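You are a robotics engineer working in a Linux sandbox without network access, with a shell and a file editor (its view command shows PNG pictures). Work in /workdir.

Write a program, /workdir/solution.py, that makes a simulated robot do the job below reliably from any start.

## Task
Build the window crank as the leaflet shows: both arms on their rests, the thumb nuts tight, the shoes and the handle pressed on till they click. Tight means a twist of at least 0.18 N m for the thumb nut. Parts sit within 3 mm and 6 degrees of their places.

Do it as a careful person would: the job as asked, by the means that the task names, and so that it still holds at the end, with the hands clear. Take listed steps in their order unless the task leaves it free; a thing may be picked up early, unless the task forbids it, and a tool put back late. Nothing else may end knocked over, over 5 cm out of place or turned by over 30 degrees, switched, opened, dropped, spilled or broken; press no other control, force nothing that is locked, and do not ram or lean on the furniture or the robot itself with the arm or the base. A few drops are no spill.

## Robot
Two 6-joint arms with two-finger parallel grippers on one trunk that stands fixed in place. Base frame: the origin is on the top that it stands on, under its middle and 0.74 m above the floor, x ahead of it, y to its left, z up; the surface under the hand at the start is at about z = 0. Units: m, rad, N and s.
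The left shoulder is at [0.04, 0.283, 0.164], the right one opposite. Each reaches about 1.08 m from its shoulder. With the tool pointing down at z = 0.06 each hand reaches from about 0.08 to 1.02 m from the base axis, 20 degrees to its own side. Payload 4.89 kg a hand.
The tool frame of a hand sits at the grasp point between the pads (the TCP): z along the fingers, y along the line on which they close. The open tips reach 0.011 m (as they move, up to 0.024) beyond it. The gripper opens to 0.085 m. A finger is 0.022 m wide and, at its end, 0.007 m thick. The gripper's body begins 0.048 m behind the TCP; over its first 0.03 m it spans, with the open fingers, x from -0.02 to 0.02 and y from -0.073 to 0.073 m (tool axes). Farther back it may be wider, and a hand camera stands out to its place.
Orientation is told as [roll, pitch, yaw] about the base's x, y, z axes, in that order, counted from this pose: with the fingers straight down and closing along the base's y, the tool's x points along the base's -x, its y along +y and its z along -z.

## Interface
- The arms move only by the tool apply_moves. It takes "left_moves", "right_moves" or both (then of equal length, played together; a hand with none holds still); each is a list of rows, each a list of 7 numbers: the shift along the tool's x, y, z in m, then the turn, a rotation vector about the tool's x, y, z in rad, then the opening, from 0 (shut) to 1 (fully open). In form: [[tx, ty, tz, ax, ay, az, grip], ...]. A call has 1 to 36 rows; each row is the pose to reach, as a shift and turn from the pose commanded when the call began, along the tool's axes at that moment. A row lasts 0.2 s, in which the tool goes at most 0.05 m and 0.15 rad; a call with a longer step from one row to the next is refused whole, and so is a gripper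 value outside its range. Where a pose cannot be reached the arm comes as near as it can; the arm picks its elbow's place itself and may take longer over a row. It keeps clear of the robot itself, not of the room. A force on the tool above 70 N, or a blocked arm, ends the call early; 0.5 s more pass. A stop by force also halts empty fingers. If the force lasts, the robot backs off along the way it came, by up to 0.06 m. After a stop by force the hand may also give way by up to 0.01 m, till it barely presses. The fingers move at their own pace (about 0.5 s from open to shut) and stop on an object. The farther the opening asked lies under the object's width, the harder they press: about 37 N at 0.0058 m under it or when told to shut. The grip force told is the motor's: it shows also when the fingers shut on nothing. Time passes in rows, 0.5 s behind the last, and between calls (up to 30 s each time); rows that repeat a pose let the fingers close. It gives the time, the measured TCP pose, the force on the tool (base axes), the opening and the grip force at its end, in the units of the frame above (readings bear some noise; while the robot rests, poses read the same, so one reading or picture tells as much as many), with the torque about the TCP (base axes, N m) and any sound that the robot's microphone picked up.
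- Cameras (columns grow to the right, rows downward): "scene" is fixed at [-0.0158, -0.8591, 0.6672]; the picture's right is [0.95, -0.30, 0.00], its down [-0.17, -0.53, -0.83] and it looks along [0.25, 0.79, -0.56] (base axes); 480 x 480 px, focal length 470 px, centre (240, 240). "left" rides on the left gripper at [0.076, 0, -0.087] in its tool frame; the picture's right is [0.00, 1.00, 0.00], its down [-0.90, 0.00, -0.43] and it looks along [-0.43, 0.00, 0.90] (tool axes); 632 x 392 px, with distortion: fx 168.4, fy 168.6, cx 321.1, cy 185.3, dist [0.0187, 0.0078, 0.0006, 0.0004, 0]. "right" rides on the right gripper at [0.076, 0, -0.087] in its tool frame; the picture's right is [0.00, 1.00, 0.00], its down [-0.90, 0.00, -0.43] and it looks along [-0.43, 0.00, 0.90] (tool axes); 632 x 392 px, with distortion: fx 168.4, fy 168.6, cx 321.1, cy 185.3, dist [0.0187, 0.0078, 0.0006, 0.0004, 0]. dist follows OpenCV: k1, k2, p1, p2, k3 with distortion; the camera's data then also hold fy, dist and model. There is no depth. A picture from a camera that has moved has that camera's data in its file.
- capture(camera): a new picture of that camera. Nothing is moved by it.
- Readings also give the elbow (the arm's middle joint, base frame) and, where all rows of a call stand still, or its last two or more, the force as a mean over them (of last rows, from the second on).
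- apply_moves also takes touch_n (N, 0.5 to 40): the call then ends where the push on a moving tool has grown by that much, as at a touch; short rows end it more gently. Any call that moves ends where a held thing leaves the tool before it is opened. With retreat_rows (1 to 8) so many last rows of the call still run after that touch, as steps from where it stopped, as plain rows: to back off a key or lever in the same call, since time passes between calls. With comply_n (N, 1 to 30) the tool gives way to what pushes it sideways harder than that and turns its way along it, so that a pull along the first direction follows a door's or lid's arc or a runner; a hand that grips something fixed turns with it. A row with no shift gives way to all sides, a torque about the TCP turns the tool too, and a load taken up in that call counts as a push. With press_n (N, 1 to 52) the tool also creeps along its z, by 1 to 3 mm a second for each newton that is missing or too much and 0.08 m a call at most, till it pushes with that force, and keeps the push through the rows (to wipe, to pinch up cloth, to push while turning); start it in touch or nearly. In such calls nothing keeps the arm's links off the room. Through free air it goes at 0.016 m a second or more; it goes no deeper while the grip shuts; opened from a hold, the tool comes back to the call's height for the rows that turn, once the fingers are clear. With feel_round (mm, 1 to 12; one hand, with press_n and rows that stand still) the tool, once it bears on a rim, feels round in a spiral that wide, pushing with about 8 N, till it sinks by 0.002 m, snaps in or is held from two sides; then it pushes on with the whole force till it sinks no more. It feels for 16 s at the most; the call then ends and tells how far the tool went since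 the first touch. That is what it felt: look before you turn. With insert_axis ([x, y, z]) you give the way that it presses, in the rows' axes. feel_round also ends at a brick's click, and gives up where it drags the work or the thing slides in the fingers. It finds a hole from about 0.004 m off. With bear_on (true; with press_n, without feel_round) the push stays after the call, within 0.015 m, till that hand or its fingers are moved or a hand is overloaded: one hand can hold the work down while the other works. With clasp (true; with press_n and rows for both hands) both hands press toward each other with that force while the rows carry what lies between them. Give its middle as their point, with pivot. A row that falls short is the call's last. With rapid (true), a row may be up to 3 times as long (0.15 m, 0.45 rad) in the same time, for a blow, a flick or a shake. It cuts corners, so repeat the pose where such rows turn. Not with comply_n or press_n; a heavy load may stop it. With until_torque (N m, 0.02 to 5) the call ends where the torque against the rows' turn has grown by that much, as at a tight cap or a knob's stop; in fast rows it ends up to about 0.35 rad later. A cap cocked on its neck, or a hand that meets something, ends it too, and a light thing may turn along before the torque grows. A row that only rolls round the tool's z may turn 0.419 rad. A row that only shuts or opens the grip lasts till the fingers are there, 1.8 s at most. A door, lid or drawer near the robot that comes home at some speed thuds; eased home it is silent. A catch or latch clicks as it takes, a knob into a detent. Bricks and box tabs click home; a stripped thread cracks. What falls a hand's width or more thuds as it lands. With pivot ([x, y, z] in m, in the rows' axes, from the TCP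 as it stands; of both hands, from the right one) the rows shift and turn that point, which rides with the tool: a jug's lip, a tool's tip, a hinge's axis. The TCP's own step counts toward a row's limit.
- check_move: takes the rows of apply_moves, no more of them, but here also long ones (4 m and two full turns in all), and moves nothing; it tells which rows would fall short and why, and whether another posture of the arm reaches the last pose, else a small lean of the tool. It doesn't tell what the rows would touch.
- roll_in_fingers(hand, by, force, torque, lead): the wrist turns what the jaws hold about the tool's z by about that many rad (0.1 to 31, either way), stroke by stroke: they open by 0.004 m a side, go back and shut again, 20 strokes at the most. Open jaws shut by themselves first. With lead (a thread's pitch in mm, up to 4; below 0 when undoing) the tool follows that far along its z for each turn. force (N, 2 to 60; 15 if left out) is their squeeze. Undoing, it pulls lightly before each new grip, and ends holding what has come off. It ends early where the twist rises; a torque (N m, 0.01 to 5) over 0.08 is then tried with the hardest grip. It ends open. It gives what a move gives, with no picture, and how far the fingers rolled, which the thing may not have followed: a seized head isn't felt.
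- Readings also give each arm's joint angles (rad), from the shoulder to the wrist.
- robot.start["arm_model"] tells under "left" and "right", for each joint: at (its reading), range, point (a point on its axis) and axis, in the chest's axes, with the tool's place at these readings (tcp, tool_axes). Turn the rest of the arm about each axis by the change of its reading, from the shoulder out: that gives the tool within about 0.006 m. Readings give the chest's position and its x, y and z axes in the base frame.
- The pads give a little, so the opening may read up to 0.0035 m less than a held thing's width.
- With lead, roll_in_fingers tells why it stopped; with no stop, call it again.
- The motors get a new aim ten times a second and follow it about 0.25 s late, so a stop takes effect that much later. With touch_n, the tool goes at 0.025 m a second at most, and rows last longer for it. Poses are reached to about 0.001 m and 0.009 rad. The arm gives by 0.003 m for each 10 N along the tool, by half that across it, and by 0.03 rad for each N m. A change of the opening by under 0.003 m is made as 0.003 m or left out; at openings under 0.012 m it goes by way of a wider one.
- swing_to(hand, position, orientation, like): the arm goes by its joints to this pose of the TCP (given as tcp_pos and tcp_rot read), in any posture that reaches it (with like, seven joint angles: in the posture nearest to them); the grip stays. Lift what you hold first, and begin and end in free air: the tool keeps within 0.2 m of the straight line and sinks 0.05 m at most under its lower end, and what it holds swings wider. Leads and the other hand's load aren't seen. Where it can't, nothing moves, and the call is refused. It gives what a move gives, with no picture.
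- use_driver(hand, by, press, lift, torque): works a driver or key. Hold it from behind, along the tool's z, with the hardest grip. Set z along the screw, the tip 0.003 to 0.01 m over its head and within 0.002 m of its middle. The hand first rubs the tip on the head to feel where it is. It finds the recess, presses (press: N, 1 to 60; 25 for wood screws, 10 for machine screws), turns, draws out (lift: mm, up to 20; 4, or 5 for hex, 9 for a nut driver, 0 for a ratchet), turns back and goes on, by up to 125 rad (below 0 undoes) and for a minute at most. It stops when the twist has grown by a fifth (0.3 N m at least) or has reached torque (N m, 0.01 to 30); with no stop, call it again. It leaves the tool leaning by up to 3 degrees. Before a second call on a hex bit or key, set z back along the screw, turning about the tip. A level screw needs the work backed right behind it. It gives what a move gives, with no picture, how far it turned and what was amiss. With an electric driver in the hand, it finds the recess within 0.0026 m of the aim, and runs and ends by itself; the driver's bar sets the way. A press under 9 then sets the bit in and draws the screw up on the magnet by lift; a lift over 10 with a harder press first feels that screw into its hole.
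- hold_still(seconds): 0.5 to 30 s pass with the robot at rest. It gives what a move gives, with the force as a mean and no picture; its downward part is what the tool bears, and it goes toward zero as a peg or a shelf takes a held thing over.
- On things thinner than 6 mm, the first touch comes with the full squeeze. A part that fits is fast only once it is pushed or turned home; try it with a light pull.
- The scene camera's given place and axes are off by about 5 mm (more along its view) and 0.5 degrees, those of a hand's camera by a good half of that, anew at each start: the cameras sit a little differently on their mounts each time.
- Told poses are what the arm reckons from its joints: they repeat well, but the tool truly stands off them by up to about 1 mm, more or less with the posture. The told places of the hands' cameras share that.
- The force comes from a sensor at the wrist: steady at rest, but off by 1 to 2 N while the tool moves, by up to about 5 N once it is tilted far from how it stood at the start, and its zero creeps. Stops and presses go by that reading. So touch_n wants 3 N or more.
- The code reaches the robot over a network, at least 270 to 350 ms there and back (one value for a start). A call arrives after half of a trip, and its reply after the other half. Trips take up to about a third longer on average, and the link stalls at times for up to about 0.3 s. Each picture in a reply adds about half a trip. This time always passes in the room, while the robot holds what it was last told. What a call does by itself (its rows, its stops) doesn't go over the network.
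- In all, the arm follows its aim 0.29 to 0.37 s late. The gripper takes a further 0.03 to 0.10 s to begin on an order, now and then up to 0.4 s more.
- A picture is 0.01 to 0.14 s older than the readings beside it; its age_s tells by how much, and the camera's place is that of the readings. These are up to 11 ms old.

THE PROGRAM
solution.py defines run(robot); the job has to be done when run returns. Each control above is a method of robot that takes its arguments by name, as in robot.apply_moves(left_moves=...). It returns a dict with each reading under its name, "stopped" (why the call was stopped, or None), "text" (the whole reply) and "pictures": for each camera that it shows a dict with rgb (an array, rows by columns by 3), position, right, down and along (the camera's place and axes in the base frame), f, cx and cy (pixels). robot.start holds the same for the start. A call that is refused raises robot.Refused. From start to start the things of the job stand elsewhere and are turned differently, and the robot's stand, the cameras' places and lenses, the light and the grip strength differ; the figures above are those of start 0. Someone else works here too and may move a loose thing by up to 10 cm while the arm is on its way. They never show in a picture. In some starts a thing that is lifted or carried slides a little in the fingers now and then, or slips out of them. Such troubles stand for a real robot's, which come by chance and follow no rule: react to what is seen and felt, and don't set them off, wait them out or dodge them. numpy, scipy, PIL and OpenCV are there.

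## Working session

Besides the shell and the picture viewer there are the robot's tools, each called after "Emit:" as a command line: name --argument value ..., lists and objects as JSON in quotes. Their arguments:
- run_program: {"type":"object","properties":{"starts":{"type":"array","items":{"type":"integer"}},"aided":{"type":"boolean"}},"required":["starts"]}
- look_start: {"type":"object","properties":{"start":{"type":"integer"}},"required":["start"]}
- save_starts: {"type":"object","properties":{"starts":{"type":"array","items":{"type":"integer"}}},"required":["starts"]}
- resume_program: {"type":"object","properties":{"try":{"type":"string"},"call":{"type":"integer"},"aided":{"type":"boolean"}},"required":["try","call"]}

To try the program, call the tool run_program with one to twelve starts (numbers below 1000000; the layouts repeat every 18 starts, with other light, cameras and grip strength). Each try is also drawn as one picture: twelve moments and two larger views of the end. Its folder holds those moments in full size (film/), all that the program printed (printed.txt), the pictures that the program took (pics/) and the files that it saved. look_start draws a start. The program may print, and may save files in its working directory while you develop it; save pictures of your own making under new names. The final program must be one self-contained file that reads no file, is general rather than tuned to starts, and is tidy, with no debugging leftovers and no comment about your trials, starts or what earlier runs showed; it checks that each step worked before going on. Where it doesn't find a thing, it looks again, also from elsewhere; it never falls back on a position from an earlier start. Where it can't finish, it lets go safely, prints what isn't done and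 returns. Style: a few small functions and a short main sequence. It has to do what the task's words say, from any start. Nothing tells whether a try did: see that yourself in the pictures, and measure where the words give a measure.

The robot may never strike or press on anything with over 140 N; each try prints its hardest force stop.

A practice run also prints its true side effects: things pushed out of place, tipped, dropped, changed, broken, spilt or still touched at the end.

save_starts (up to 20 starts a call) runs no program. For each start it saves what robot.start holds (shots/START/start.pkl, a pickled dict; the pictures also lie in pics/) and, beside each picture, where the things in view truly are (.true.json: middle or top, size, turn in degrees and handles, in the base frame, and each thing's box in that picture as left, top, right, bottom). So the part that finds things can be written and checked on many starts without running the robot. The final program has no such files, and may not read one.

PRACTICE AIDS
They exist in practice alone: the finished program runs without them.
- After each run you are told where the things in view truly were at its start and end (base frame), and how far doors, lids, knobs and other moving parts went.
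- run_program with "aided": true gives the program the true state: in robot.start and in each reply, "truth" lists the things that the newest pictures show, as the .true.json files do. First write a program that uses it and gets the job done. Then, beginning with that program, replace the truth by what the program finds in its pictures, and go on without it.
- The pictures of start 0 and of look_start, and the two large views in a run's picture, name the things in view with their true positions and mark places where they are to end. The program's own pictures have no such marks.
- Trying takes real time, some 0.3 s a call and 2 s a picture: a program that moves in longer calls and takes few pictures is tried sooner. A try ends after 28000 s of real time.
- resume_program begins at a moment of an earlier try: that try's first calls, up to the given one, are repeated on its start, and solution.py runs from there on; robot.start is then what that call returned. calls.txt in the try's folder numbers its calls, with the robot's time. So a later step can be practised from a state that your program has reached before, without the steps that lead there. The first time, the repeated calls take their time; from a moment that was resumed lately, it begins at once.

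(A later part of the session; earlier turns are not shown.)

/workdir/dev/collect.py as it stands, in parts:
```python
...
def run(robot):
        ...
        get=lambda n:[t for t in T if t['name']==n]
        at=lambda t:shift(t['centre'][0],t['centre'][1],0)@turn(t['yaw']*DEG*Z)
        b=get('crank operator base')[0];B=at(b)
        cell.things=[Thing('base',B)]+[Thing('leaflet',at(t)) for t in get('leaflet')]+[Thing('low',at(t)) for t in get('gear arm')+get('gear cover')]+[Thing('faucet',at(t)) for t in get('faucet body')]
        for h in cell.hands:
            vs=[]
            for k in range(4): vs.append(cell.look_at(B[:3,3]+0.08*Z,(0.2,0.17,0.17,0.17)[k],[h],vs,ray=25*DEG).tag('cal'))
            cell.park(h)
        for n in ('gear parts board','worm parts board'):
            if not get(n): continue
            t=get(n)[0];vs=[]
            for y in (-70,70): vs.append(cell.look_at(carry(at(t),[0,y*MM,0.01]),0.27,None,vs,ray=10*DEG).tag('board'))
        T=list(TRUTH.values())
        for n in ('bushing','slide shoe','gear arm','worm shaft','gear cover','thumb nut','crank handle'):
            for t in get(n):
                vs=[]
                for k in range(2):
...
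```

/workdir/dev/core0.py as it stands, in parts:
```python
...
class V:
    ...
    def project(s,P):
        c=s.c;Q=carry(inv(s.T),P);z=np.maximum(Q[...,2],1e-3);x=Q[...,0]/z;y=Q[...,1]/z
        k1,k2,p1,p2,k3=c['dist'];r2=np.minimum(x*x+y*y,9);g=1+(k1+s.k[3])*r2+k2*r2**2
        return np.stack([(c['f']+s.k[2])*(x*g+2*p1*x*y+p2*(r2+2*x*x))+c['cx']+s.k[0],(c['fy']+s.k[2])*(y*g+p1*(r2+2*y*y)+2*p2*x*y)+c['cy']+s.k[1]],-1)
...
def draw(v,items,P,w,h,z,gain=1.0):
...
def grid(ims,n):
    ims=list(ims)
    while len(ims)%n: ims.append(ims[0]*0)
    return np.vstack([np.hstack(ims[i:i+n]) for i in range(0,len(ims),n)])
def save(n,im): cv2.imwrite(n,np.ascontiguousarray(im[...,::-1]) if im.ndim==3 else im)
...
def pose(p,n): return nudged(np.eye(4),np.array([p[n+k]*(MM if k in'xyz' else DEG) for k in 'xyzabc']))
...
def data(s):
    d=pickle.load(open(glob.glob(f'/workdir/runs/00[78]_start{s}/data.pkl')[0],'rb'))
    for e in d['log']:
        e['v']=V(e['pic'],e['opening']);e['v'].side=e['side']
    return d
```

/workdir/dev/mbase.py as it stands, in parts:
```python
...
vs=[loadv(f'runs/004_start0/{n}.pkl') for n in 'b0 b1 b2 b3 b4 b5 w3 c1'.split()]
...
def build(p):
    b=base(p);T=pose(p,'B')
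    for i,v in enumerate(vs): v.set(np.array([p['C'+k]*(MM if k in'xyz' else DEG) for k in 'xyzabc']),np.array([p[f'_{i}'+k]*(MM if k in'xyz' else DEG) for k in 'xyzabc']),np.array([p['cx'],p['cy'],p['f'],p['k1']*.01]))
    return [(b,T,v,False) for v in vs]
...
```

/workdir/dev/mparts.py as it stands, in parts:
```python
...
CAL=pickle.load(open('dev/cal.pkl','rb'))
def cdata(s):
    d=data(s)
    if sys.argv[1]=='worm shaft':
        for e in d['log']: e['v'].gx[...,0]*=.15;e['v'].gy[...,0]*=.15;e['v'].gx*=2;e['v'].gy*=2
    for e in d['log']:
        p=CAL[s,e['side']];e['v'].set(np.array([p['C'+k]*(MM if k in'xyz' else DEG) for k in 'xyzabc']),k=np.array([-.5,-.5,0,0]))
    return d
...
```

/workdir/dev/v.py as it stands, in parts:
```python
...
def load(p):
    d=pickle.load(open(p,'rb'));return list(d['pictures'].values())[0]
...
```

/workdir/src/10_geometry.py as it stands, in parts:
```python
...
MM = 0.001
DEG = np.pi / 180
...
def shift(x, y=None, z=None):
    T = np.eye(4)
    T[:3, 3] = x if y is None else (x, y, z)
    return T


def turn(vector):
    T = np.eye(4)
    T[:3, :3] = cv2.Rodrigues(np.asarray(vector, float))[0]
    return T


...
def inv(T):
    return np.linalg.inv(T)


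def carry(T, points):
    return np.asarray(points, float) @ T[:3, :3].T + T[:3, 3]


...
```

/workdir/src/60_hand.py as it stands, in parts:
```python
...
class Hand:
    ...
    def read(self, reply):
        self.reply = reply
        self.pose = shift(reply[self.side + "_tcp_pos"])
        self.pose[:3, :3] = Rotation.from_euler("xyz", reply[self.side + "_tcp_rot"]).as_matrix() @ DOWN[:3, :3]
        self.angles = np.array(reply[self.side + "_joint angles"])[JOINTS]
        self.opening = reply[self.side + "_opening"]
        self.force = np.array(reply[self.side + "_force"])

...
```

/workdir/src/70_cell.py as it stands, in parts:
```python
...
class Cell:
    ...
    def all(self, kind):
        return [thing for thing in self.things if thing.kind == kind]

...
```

View /tmp/c.png

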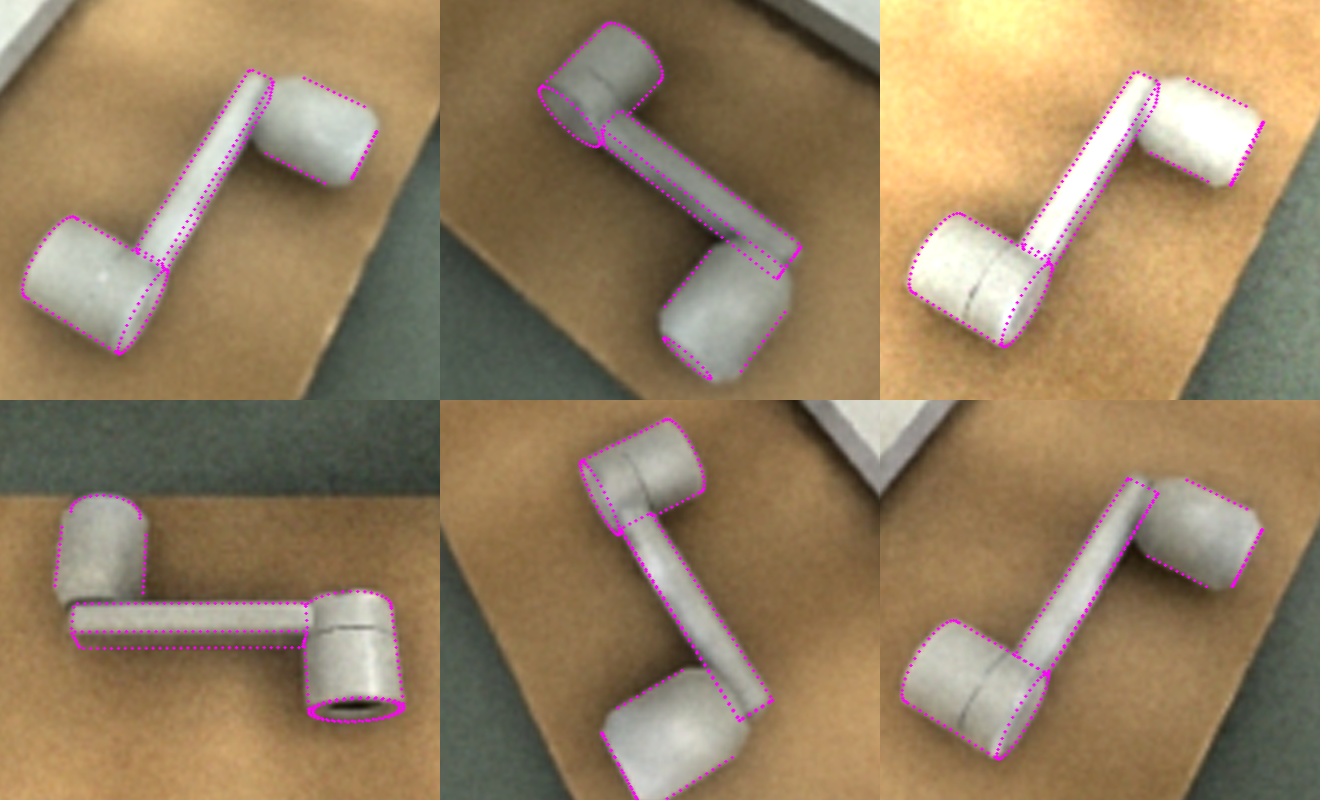

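```bash
cd /workdir
cat > dev/col.py <<'E'
import sys;sys.argv=['','x']
exec(open('/workdir/dev/mparts.py').read().split("if __name__")[0])
ims=[];rows=[]
for s in range(18,36):
    d=cdata(s)
    for side in('left','right'):
        acc={}
        for e in d['log']:
            if e['side']!=side: continue
            v=e['v'];im=cv2.GaussianBlur(v.rgb.astype(np.float32),(0,0),.8)+4
            def add(n,P):
                P=np.array(P,float).reshape(-1,3);uv=v.project(P);ok=(uv>5).all(1)&(uv<[626,200]).all(1)&(np.linalg.norm(P-v.eye,axis=1)<.5)
                uv=uv[ok].round().astype(int);acc.setdefault(n,[]).extend(im[uv[:,1],uv[:,0]])
            for t in d['truth']:
                T=shift(t['centre'][0],t['centre'][1],0)@turn(t['yaw']*DEG*Z);c=np.array(t['centre'])
                if 'parts board' in t['name']: add('board',carry(T,[(x,y,.009) for x in np.linspace(-.08,.08,9) for y in np.linspace(-.13,.13,9)]));add('table',carry(T,[(x,y,.0) for x in (-.12,.12) for y in np.linspace(-.13,.13,9)]))
                if t['name']=='crank operator base': add('wood',carry(T,[(x,y,.062) for x in np.linspace(-.15,.15,9) for y in(-.038,.038)]));add('plate',carry(T,[(x,0,.065) for x in (-.12,-.1,-.08,.08,.1,.12)]))
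                if t['name']=='gear cover': add('cover',c+[0,0,.009])
                if t['name']=='slide shoe' and t['tilt']==0: add('shoe',c+[0,0,.007])
                if t['name']=='thumb nut' and t['tilt']==0: add('nut',c+[[.008,0,.008],[-.008,0,.008]])
                if t['name']=='bushing' and t['tilt']==0: add('bush',c+[[.007,0,.006],[-.007,0,.006]])
                if t['name']=='gear arm': add('arm',carry(T,[(x,0,.025) for x in (-.03,-.01,.01,.03)]))
        f=lambda c:np.c_[np.log(c[:,1]),np.log(c[:,0]/c[:,1]),np.log(c[:,2]/c[:,1])]
        t=np.median(f(np.array(acc['table'])),0)
        if s%3==0: print(s,side,'table',t.round(2),*[f"{n} {(np.median(f(np.array(acc[n])),0)-t).round(2)}" for n in('board','cover','shoe','nut') if len(acc.get(n,[]))])
        for n,c in acc.items():
            if len(c): rows+=[(n,*x) for x in f(np.array(c))-t]
cols=dict(board=(255,160,60),table=(0,255,0),wood=(160,60,0),plate=(120,120,255),cover=(255,255,255),shoe=(255,0,255),nut=(255,255,0),bush=(0,255,255),arm=(255,0,0))
im=np.zeros((700,1400,3),np.uint8)
for n in cols:
    R=np.array([r[1:] for r in rows if r[0]==n]);R=R[np.random.permutation(len(R))[:1200]]
    print(n,np.percentile(R,[10,50,90],axis=0).T.round(2).tolist())
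    for l,a,b in R:
        cv2.circle(im,(int(150+a*600),int(100-b*350)),1,cols[n],-1);cv2.circle(im,(int(850+a*600),int(300-l*170)),1,cols[n],-1)
save('/tmp/a.png',im)
E
python3 dev/col.py
```

```text
18 left table [ 4.64 -0.08 -0.12] board [ 0.03  0.31 -0.27] cover [0.51 0.08 0.04] shoe [-0.87  0.1   0.07] nut [-0.75  0.39 -1.33]
18 right table [ 4.57 -0.07 -0.1 ] board [ 0.14  0.3  -0.28] cover [0.47 0.07 0.05] shoe [-0.44  0.08  0.09] nut [-0.24  0.36 -1.05]
21 left table [ 4.65 -0.09 -0.11] board [ 0.13  0.3  -0.26] cover [0.33 0.09 0.05] shoe [-0.4   0.09  0.08] nut [-0.38  0.38 -1.11]
21 right table [ 4.77 -0.09 -0.11] board [ 0.07  0.31 -0.27] cover [0.49 0.09 0.05] nut [ 0.4   0.32 -0.82]
24 left table [ 4.66 -0.06 -0.15] board [ 0.14  0.3  -0.26] shoe [-0.48  0.08  0.09]
24 right table [ 4.61 -0.05 -0.17] board [ 0.15  0.3  -0.27] cover [0.52 0.08 0.06] shoe [-0.16  0.1   0.1 ] nut [-0.15  0.38 -1.  ]
27 left table [ 4.44 -0.1  -0.1 ] board [ 0.09  0.31 -0.26] cover [0.45 0.09 0.04] shoe [-0.72  0.1   0.07] nut [-0.05  0.38 -1.03]
27 right table [ 4.75 -0.17 -0.04] board [ 0.07  0.31 -0.26] cover [0.55 0.09 0.06] shoe [-0.9   0.1   0.08] nut [-0.14  0.37 -0.96]
30 left table [ 4.59 -0.04 -0.16] board [ 0.11  0.31 -0.27] cover [0.37 0.08 0.06] shoe [-0.4   0.11  0.07] nut [-0.24  0.37 -1.08]
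30 right table [ 4.65 -0.11 -0.11] board [ 0.19  0.31 -0.28] cover [0.62 0.09 0.06] shoe [-0.48  0.1   0.07] nut [-0.38  0.38 -1.08]
33 left table [ 4.59 -0.08 -0.12] board [ 0.12  0.31 -0.27] cover [0.62 0.08 0.06] shoe [-0.42  0.1   0.07] nut [-0.11  0.37 -1.03]
33 right table [ 4.53 -0.1  -0.12] board [ 0.12  0.32 -0.28] cover [0.64 0.08 0.06] shoe [-0.7   0.1   0.05] nut [-0.23  0.36 -0.88]
board [[-0.27, 0.1, 0.37], [0.14, 0.31, 0.33], [-0.32, -0.27, 0.01]]
table [[-0.36, 0.0, 0.21], [-0.01, -0.0, 0.09], [-0.02, -0.0, 0.02]]
wood [[-0.55, -0.15, 0.08], [0.12, 0.35, 0.39], [-0.33, -0.23, -0.0]]
plate [[-0.03, 0.3, 0.61], [0.08, 0.09, 0.1], [0.03, 0.07, 0.09]]
cover [[0.31, 0.51, 0.63], [0.08, 0.08, 0.09], [0.04, 0.06, 0.07]]
shoe [[-1.0, -0.62, -0.28], [0.08, 0.1, 0.12], [0.04, 0.07, 0.1]]
nut [[-0.66, -0.2, 0.53], [0.3, 0.37, 0.4], [-1.34, -1.01, -0.75]]
bush [[0.17, 0.52, 0.74], [0.11, 0.12, 0.14], [-0.02, 0.03, 0.05]]
arm [[-0.1, 0.31, 0.91], [0.09, 0.12, 0.14], [-0.09, 0.05, 0.11]]
```

View /tmp/a.png

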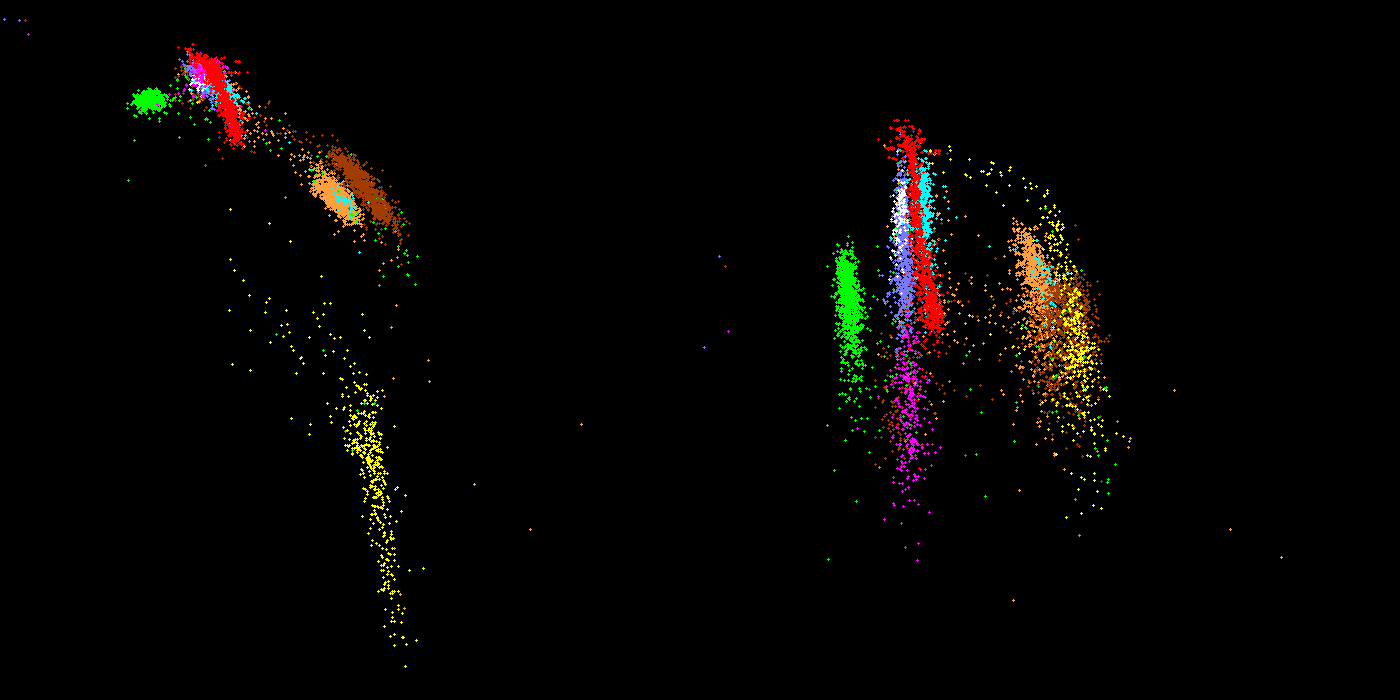

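```bash
cd /workdir && cat > dev/top.py <<'E'
import sys;A=sys.argv[1:];sys.argv=['','x']
exec(open('/workdir/dev/mparts.py').read().split("if __name__")[0])
ims=[]
for s in map(int,A):
    d=data(s)
    for e in d['log']:
        if e['tag']!='survey': continue
        v=e['v'];im=np.log(cv2.GaussianBlur(v.rgb.astype(np.float32),(0,0),.7)+4)
        a,b=im[...,0]-im[...,1],im[...,2]-im[...,1]
        h,ea,eb=np.histogram2d(a[:200].ravel(),b[:200].ravel(),bins=[np.arange(-.3,0.04,.01),np.arange(-.4,.2,.01)]);h=cv2.GaussianBlur(h,(0,0),1)
        i,j=np.unravel_index(h.argmax(),h.shape);a-=ea[i]+.005;b-=eb[j]+.005
        g=lambda x,y,sx,sy:np.exp(-((a-x)/sx)**4-((b-y)/sy)**4)
        c=g(0,0,.04,.06)[...,None]*[0,120,0]+g(.35,-.27,.13,.17)[...,None]*[150,70,0]+(b<-.55)[...,None]*[255,255,0]+(g(.11,.02,.06,.13)*np.exp(im[...,1]-5.3))[...,None]*[200,200,255]+g(.11,.02,.06,.13)[...,None]*[0,0,100]
        xs=v.eye[0]+np.arange(.36,-.36,-.0022);ys=v.eye[1]+np.arange(.4,-.4,-.0022)
        P=np.stack(np.broadcast_arrays(xs[:,None],ys[None],.015),-1);m=v.project(P).astype(np.float32)
        ims.append(cv2.remap(np.clip(c,0,255).astype(np.uint8) if s%2 else v.rgb,m,None,1))
save('/tmp/a.png',grid(ims,4))
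E
python3 dev/top.py 22 23 31; python3 - <<'E'
import pickle,glob,numpy as np
for f in sorted(glob.glob('/workdir/runs/00[78]*/data.pkl')):
    T=pickle.load(open(f,'rb'))['truth'];g=lambda n:[t for t in T if t['name']==n]
    b=g('crank operator base')[0];fa=g('faucet body')
    ps=[t for t in T if t['name'] in('bushing','slide shoe','gear arm','worm shaft','gear cover','thumb nut','crank handle')]
    def dist(t,f): return np.hypot(max(abs(t['centre'][0]-f['centre'][0])-f['size'][1]/2,0),max(abs(t['centre'][1]-f['centre'][1])-f['size'][0]/2,0))
    print(f[-11:-9],b['centre'][:2],b['yaw'],'leaf',[(t['centre'][:2],t['yaw']) for t in g('leaflet')],'fauc',[(t['centre'][:2],round(min(dist(p,t) for p in ps),2)) for t in fa],'leafgap',[round(min(dist(p,t) for p in ps),3) for t in g('leaflet')][:1],len(ps),[(t['centre'][:2],t['yaw']) for t in T if 'parts board' in t['name'] and t['name'][0] in 'gw'])
E
```

```text
18 [0.333, -0.049] -90.0 leaf [([0.535, 0.03], -89.0)] fauc [([0.35, 0.64], np.float64(0.12))] leafgap [np.float64(0.134)] 13 [([0.262, 0.272], -93.0), ([0.28, -0.335], -90.0)]
19 [0.321, 0.015] -91.0 leaf [([0.59, 0.02], -90.0)] fauc [([0.4, 0.69], np.float64(0.11))] leafgap [np.float64(0.099)] 11 [([0.31, 0.336], -94.0), ([0.33, -0.285], -90.0)]
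20 [0.36, -0.048] -89.0 leaf [([0.59, -0.03], -90.0)] fauc [([0.4, 0.64], np.float64(0.15))] leafgap [np.float64(0.031)] 11 [([0.33, -0.335], -90.0), ([0.33, 0.275], -90.0)]
21 [0.315, 0.111] -122.0 leaf [([0.593, 0.119], -89.0)] fauc [([0.4, 0.79], np.float64(0.11))] leafgap [np.float64(0.102)] 11 [([0.33, -0.185], -90.0), ([0.322, 0.416], -91.0)]
22 [0.316, 0.018] -107.0 leaf [([0.594, 0.012], -91.0)] fauc [([0.4, 0.69], np.float64(0.11))] leafgap [np.float64(0.071)] 11 [([0.33, 0.325], -90.0), ([0.33, -0.285], -90.0)]
23 [0.331, 0.011] 77.0 leaf [([0.59, 0.02], -90.0)] fauc [([0.4, 0.69], np.float64(0.17))] leafgap [np.float64(0.099)] 11 [([0.33, 0.325], -90.0), ([0.33, -0.285], -90.0)]
24 [0.347, 0.022] -91.0 leaf [([0.595, 0.038], -90.0)] fauc [([0.4, 0.69], np.float64(0.11))] leafgap [np.float64(0.113)] 11 [([0.33, 0.325], -90.0), ([0.33, -0.285], -90.0)]
25 [0.351, -0.076] -85.0 leaf [([0.588, -0.062], -90.0)] fauc [([0.4, 0.59], np.float64(0.17))] leafgap [np.float64(0.075)] 11 [([0.33, 0.225], -90.0), ([0.33, -0.385], -90.0)]
26 [0.329, 0.023] -90.0 leaf [([0.59, 0.02], -90.0)] fauc [([0.4, 0.69], np.float64(0.13))] leafgap [np.float64(0.096)] 11 [([0.33, 0.325], -90.0), ([0.323, -0.307], -97.0)]
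27 [0.259, 0.044] 137.0 leaf [([0.542, 0.028], -89.0), ([0.544, 1.03], -90.0)] fauc [([0.35, 0.69], np.float64(0.12))] leafgap [np.float64(0.105)] 11 [([0.277, 0.369], -83.0), ([0.28, -0.285], -90.0)]
28 [0.371, -0.082] -91.0 leaf [([0.594, -0.088], -91.0)] fauc [([0.4, 0.59], np.float64(0.13))] leafgap [np.float64(0.1)] 11 [([0.33, -0.385], -90.0), ([0.328, 0.22], -90.0)]
29 [0.386, -0.065] -87.0 leaf [([0.59, -0.08], -90.0)] fauc [([0.4, 0.59], np.float64(0.13))] leafgap [np.float64(0.107)] 13 [([0.33, 0.225], -90.0), ([0.326, -0.394], -91.0)]
30 [0.417, 0.03] -89.0 leaf [([0.593, 0.019], -89.0)] fauc [([0.4, 0.69], np.float64(0.12))] leafgap [np.float64(0.055)] 11 [([0.388, 0.369], -80.0), ([0.33, -0.285], -90.0)]
31 [0.297, -0.338] -93.0 leaf [([0.541, -0.338], -89.0), ([0.543, 0.68], -90.0)] fauc [([0.35, 0.34], np.float64(0.17))] leafgap [np.float64(0.062)] 11 [([0.28, -0.025], -90.0), ([0.265, -0.642], -94.0)]
32 [0.396, 0.03] -81.0 leaf [([0.59, 0.018], -89.0)] fauc [([0.4, 0.69], np.float64(0.11))] leafgap [np.float64(0.098)] 11 [([0.33, 0.325], -90.0), ([0.33, -0.285], -90.0)]
33 [0.322, -0.071] -75.0 leaf [([0.54, -0.08], -90.0)] fauc [([0.35, 0.59], np.float64(0.13))] leafgap [np.float64(0.075)] 11 [([0.28, 0.225], -90.0), ([0.28, -0.385], -90.0)]
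34 [0.364, -0.02] -93.0 leaf [([0.594, -0.015], -90.0)] fauc [([0.4, 0.64], np.float64(0.17))] leafgap [np.float64(0.121)] 11 [([0.314, -0.329], -87.0), ([0.33, 0.275], -90.0)]
35 [0.336, 0.015] -115.0 leaf [([0.581, -0.05], -89.0)] fauc [([0.4, 0.69], np.float64(0.14))] leafgap [np.float64(0.074)] 11 [([0.304, 0.348], -79.0), ([0.313, -0.283], -91.0)]
```

View /tmp/a.png

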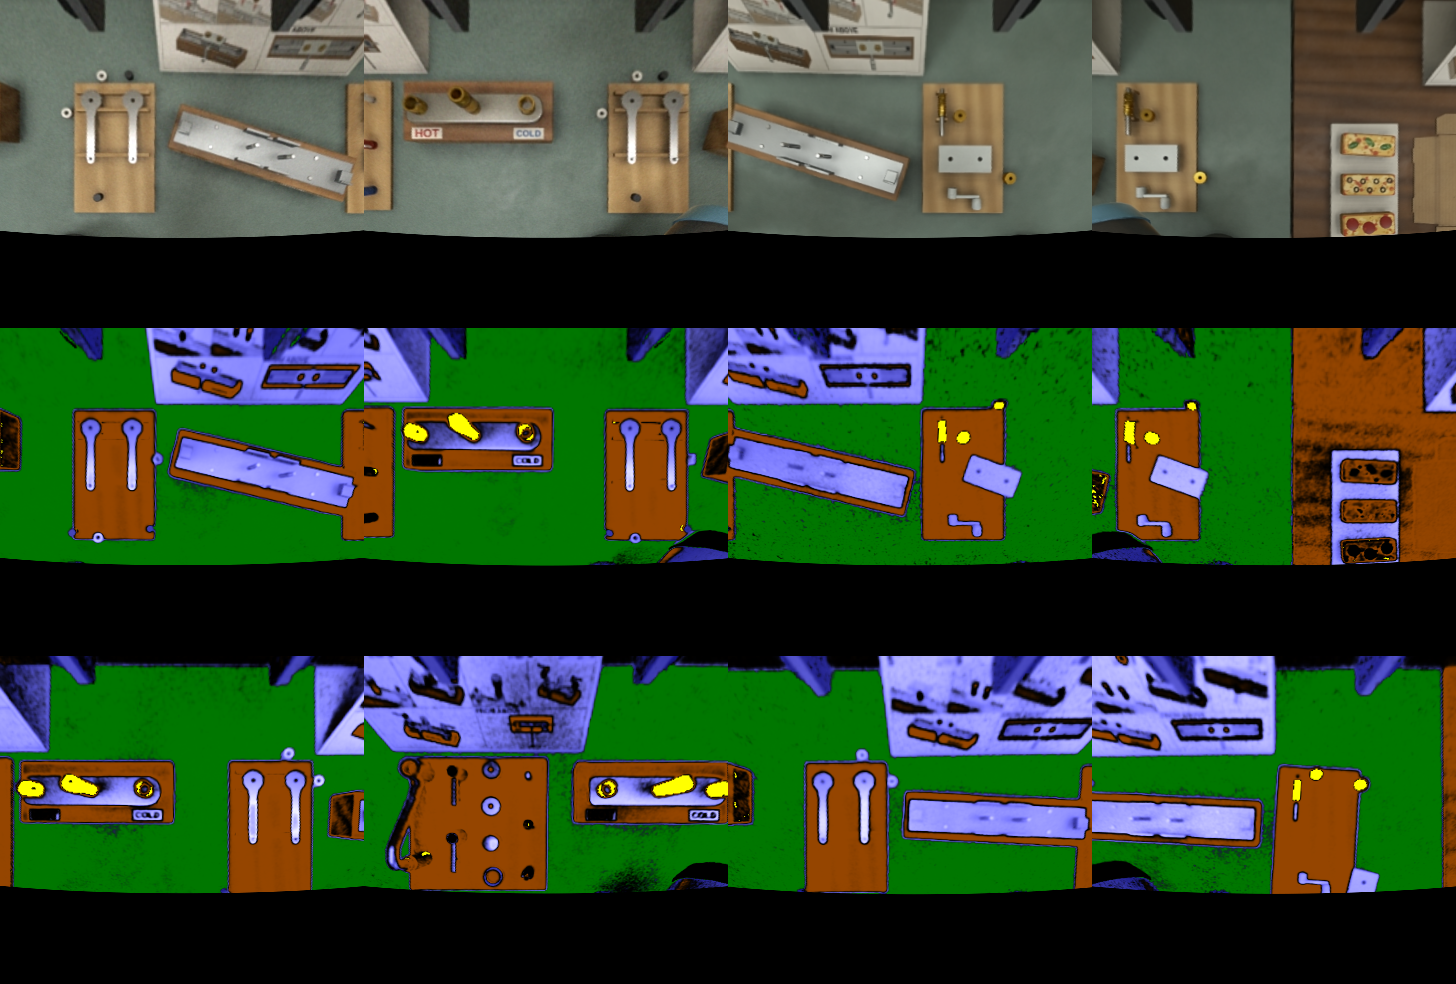

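```bash
cd /workdir && cat > /tmp/t.py <<'E'
exec(open('/workdir/dev/mbase.py').read().split("if __name__")[0])
p=pickle.load(open('dev/pbase.pkl','rb'));build(p);T=pose(p,'B')
ims=[]
for v in vs[:6]:
    for x in(-.157,.157):
        c=carry(T,[x,0,.075]);uv=v.project(c);dd=np.linalg.norm(c-v.eye)
        if 20<uv[0]<610 and 15<uv[1]<200 and dd<.26: ims.append(draw(v,[],c,56,44,6,1.2))
a=grid(ims[:8],4)
import sys;sys.argv=['','x']
exec(open('/workdir/dev/mparts.py').read().split("if __name__")[0])
d=cdata(23);b=[t for t in d['truth'] if 'operator' in t['name']][0]
ims=[draw(e['v'],[],[*b['centre'][:2],.06],336,220,1,1.2) for e in d['log'] if e['tag']=='cal']
save('/tmp/a.png',np.vstack([a,grid(ims,4)]))
E
python3 /tmp/t.py
```

```text
(no output)
```

View /tmp/a.png

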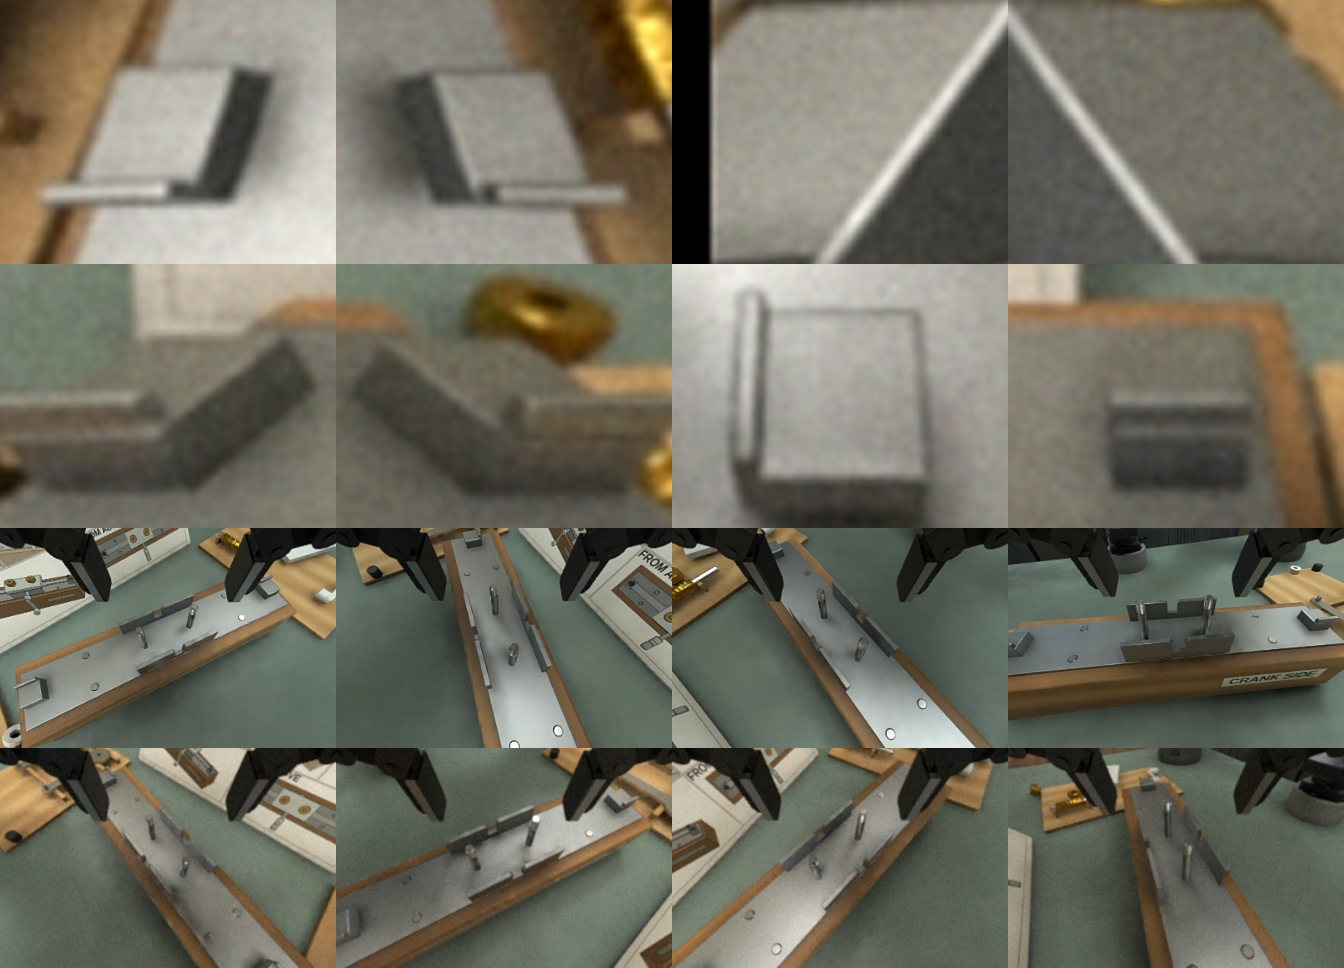

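```bash
cd /workdir && cat > /tmp/t.py <<'E'
import sys;sys.argv=['','x']
exec(open('/workdir/dev/mparts.py').read().split("if __name__")[0])
def rect(v,T,o,u,w,W,H,res,gain=1.3):
    a=np.arange(0,W,res);b=np.arange(0,H,res);P=np.array(o)+a[None,:,None]*u+b[:,None,None]*w
    im=np.clip(cv2.remap(v.rgb,v.project(carry(T,P*MM)).astype(np.float32),None,2)*gain,0,255).astype(np.uint8)
    for k in range(0,W,10): im[::5,int(k/res)]=(255,0,255);cv2.putText(im,str(int(o@abs(u)+k*u.sum())),(int(k/res)+1,9),0,.3,(255,255,0)) if k%20==0 else 0
    for k in range(0,H,10): im[int(k/res),::5]=(255,0,255);cv2.putText(im,str(int(o@abs(w)+k*w.sum())),(0,int(k/res)+9),0,.3,(255,255,0))
    return im
d=cdata(23);v=[e['v'] for e in d['log'] if e['tag']=='cal'][3];T=pose(CAL[23,'left'],'B')
a=rect(v,T,np.array([-40,-45,100]),X,-Z,240,110,.2)
d=cdata(19);v=[e['v'] for e in d['log'] if e['tag']=='cal'][1]
b=rect(v,v.tool,np.array([11,-90,-70]),Y,Z,180,100,.15,2.5)
save('/tmp/a.png',np.vstack([a,b]))
E
python3 /tmp/t.py
```

```text
(no output)
```

View /tmp/a.png

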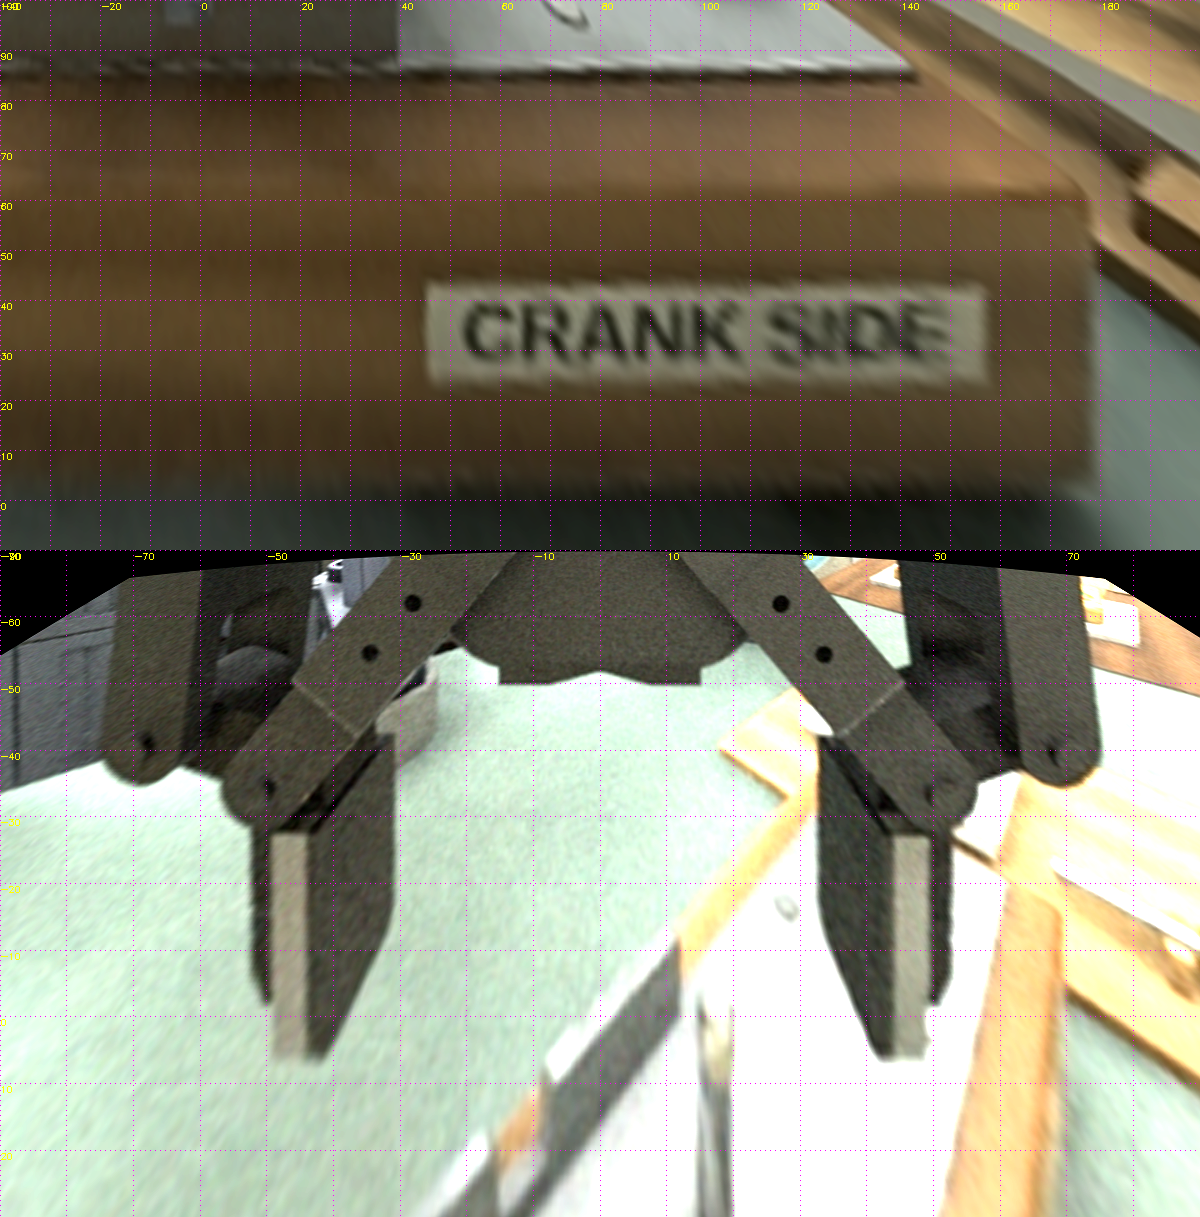

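```bash
cd /workdir && cat > /tmp/t.py <<'E'
import sys;sys.argv=['','x']
exec(open('/workdir/dev/mparts.py').read().split("if __name__")[0])
def rect(v,T,o,u,w,W,H,res,gain=1.2):
    a=np.arange(0,W,res);b=np.arange(0,H,res);P=np.array(o)+a[None,:,None]*u+b[:,None,None]*w
    im=np.clip(cv2.remap(v.rgb,v.project(carry(T,P*MM)).astype(np.float32),None,2)*gain,0,255).astype(np.uint8)
    for k in range(0,W,10): im[::8,int(k/res)]=(255,0,255);cv2.putText(im,str(int(o@abs(u)+k*u.sum())),(int(k/res)+1,9),0,.3,(255,255,0)) if k%20==0 else 0
    for k in range(0,H,10): im[int(k/res),::8]=(255,0,255);cv2.putText(im,str(int(o@abs(w)+k*w.sum())),(0,int(k/res)+9),0,.3,(255,255,0))
    return im
d=cdata(19);ims=[]
for n,p,z in(('gear parts board','gear arm',21),('worm parts board','worm shaft',26)):
    t=[t for t in d['truth'] if t['name']==n][0];T=shift(*t['centre'][:2],0)@turn(t['yaw']*DEG*Z);print(t)
    vs=[e['v'] for e in d['log'] if e['tag'][0]==p]
    ims+=[rect(v,T,np.array([-100,160,z]),X,-Y,200,190,.3) for v in vs[:2]]
    for q in d['truth']:
        if q['name']==p: print(carry(inv(T),q['centre']))
save('/tmp/a.png',grid(ims,2))
E
python3 /tmp/t.py
```

```text
{'name': 'gear parts board', 'centre': [0.31, 0.336, 0.011], 'size': [0.18, 0.29, 0.021], 'yaw': -94.0, 'tilt': 0, 'foot_top_z': [0.0, 0.021]}
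[-0.04510649  0.04295817  0.028     ]
[0.04509282 0.04325087 0.028     ]
{'name': 'worm parts board', 'centre': [0.33, -0.285, 0.013], 'size': [0.18, 0.29, 0.026], 'yaw': -90.0, 'tilt': 0, 'foot_top_z': [0.0, 0.026]}
[-0.05   0.075  0.025]
```

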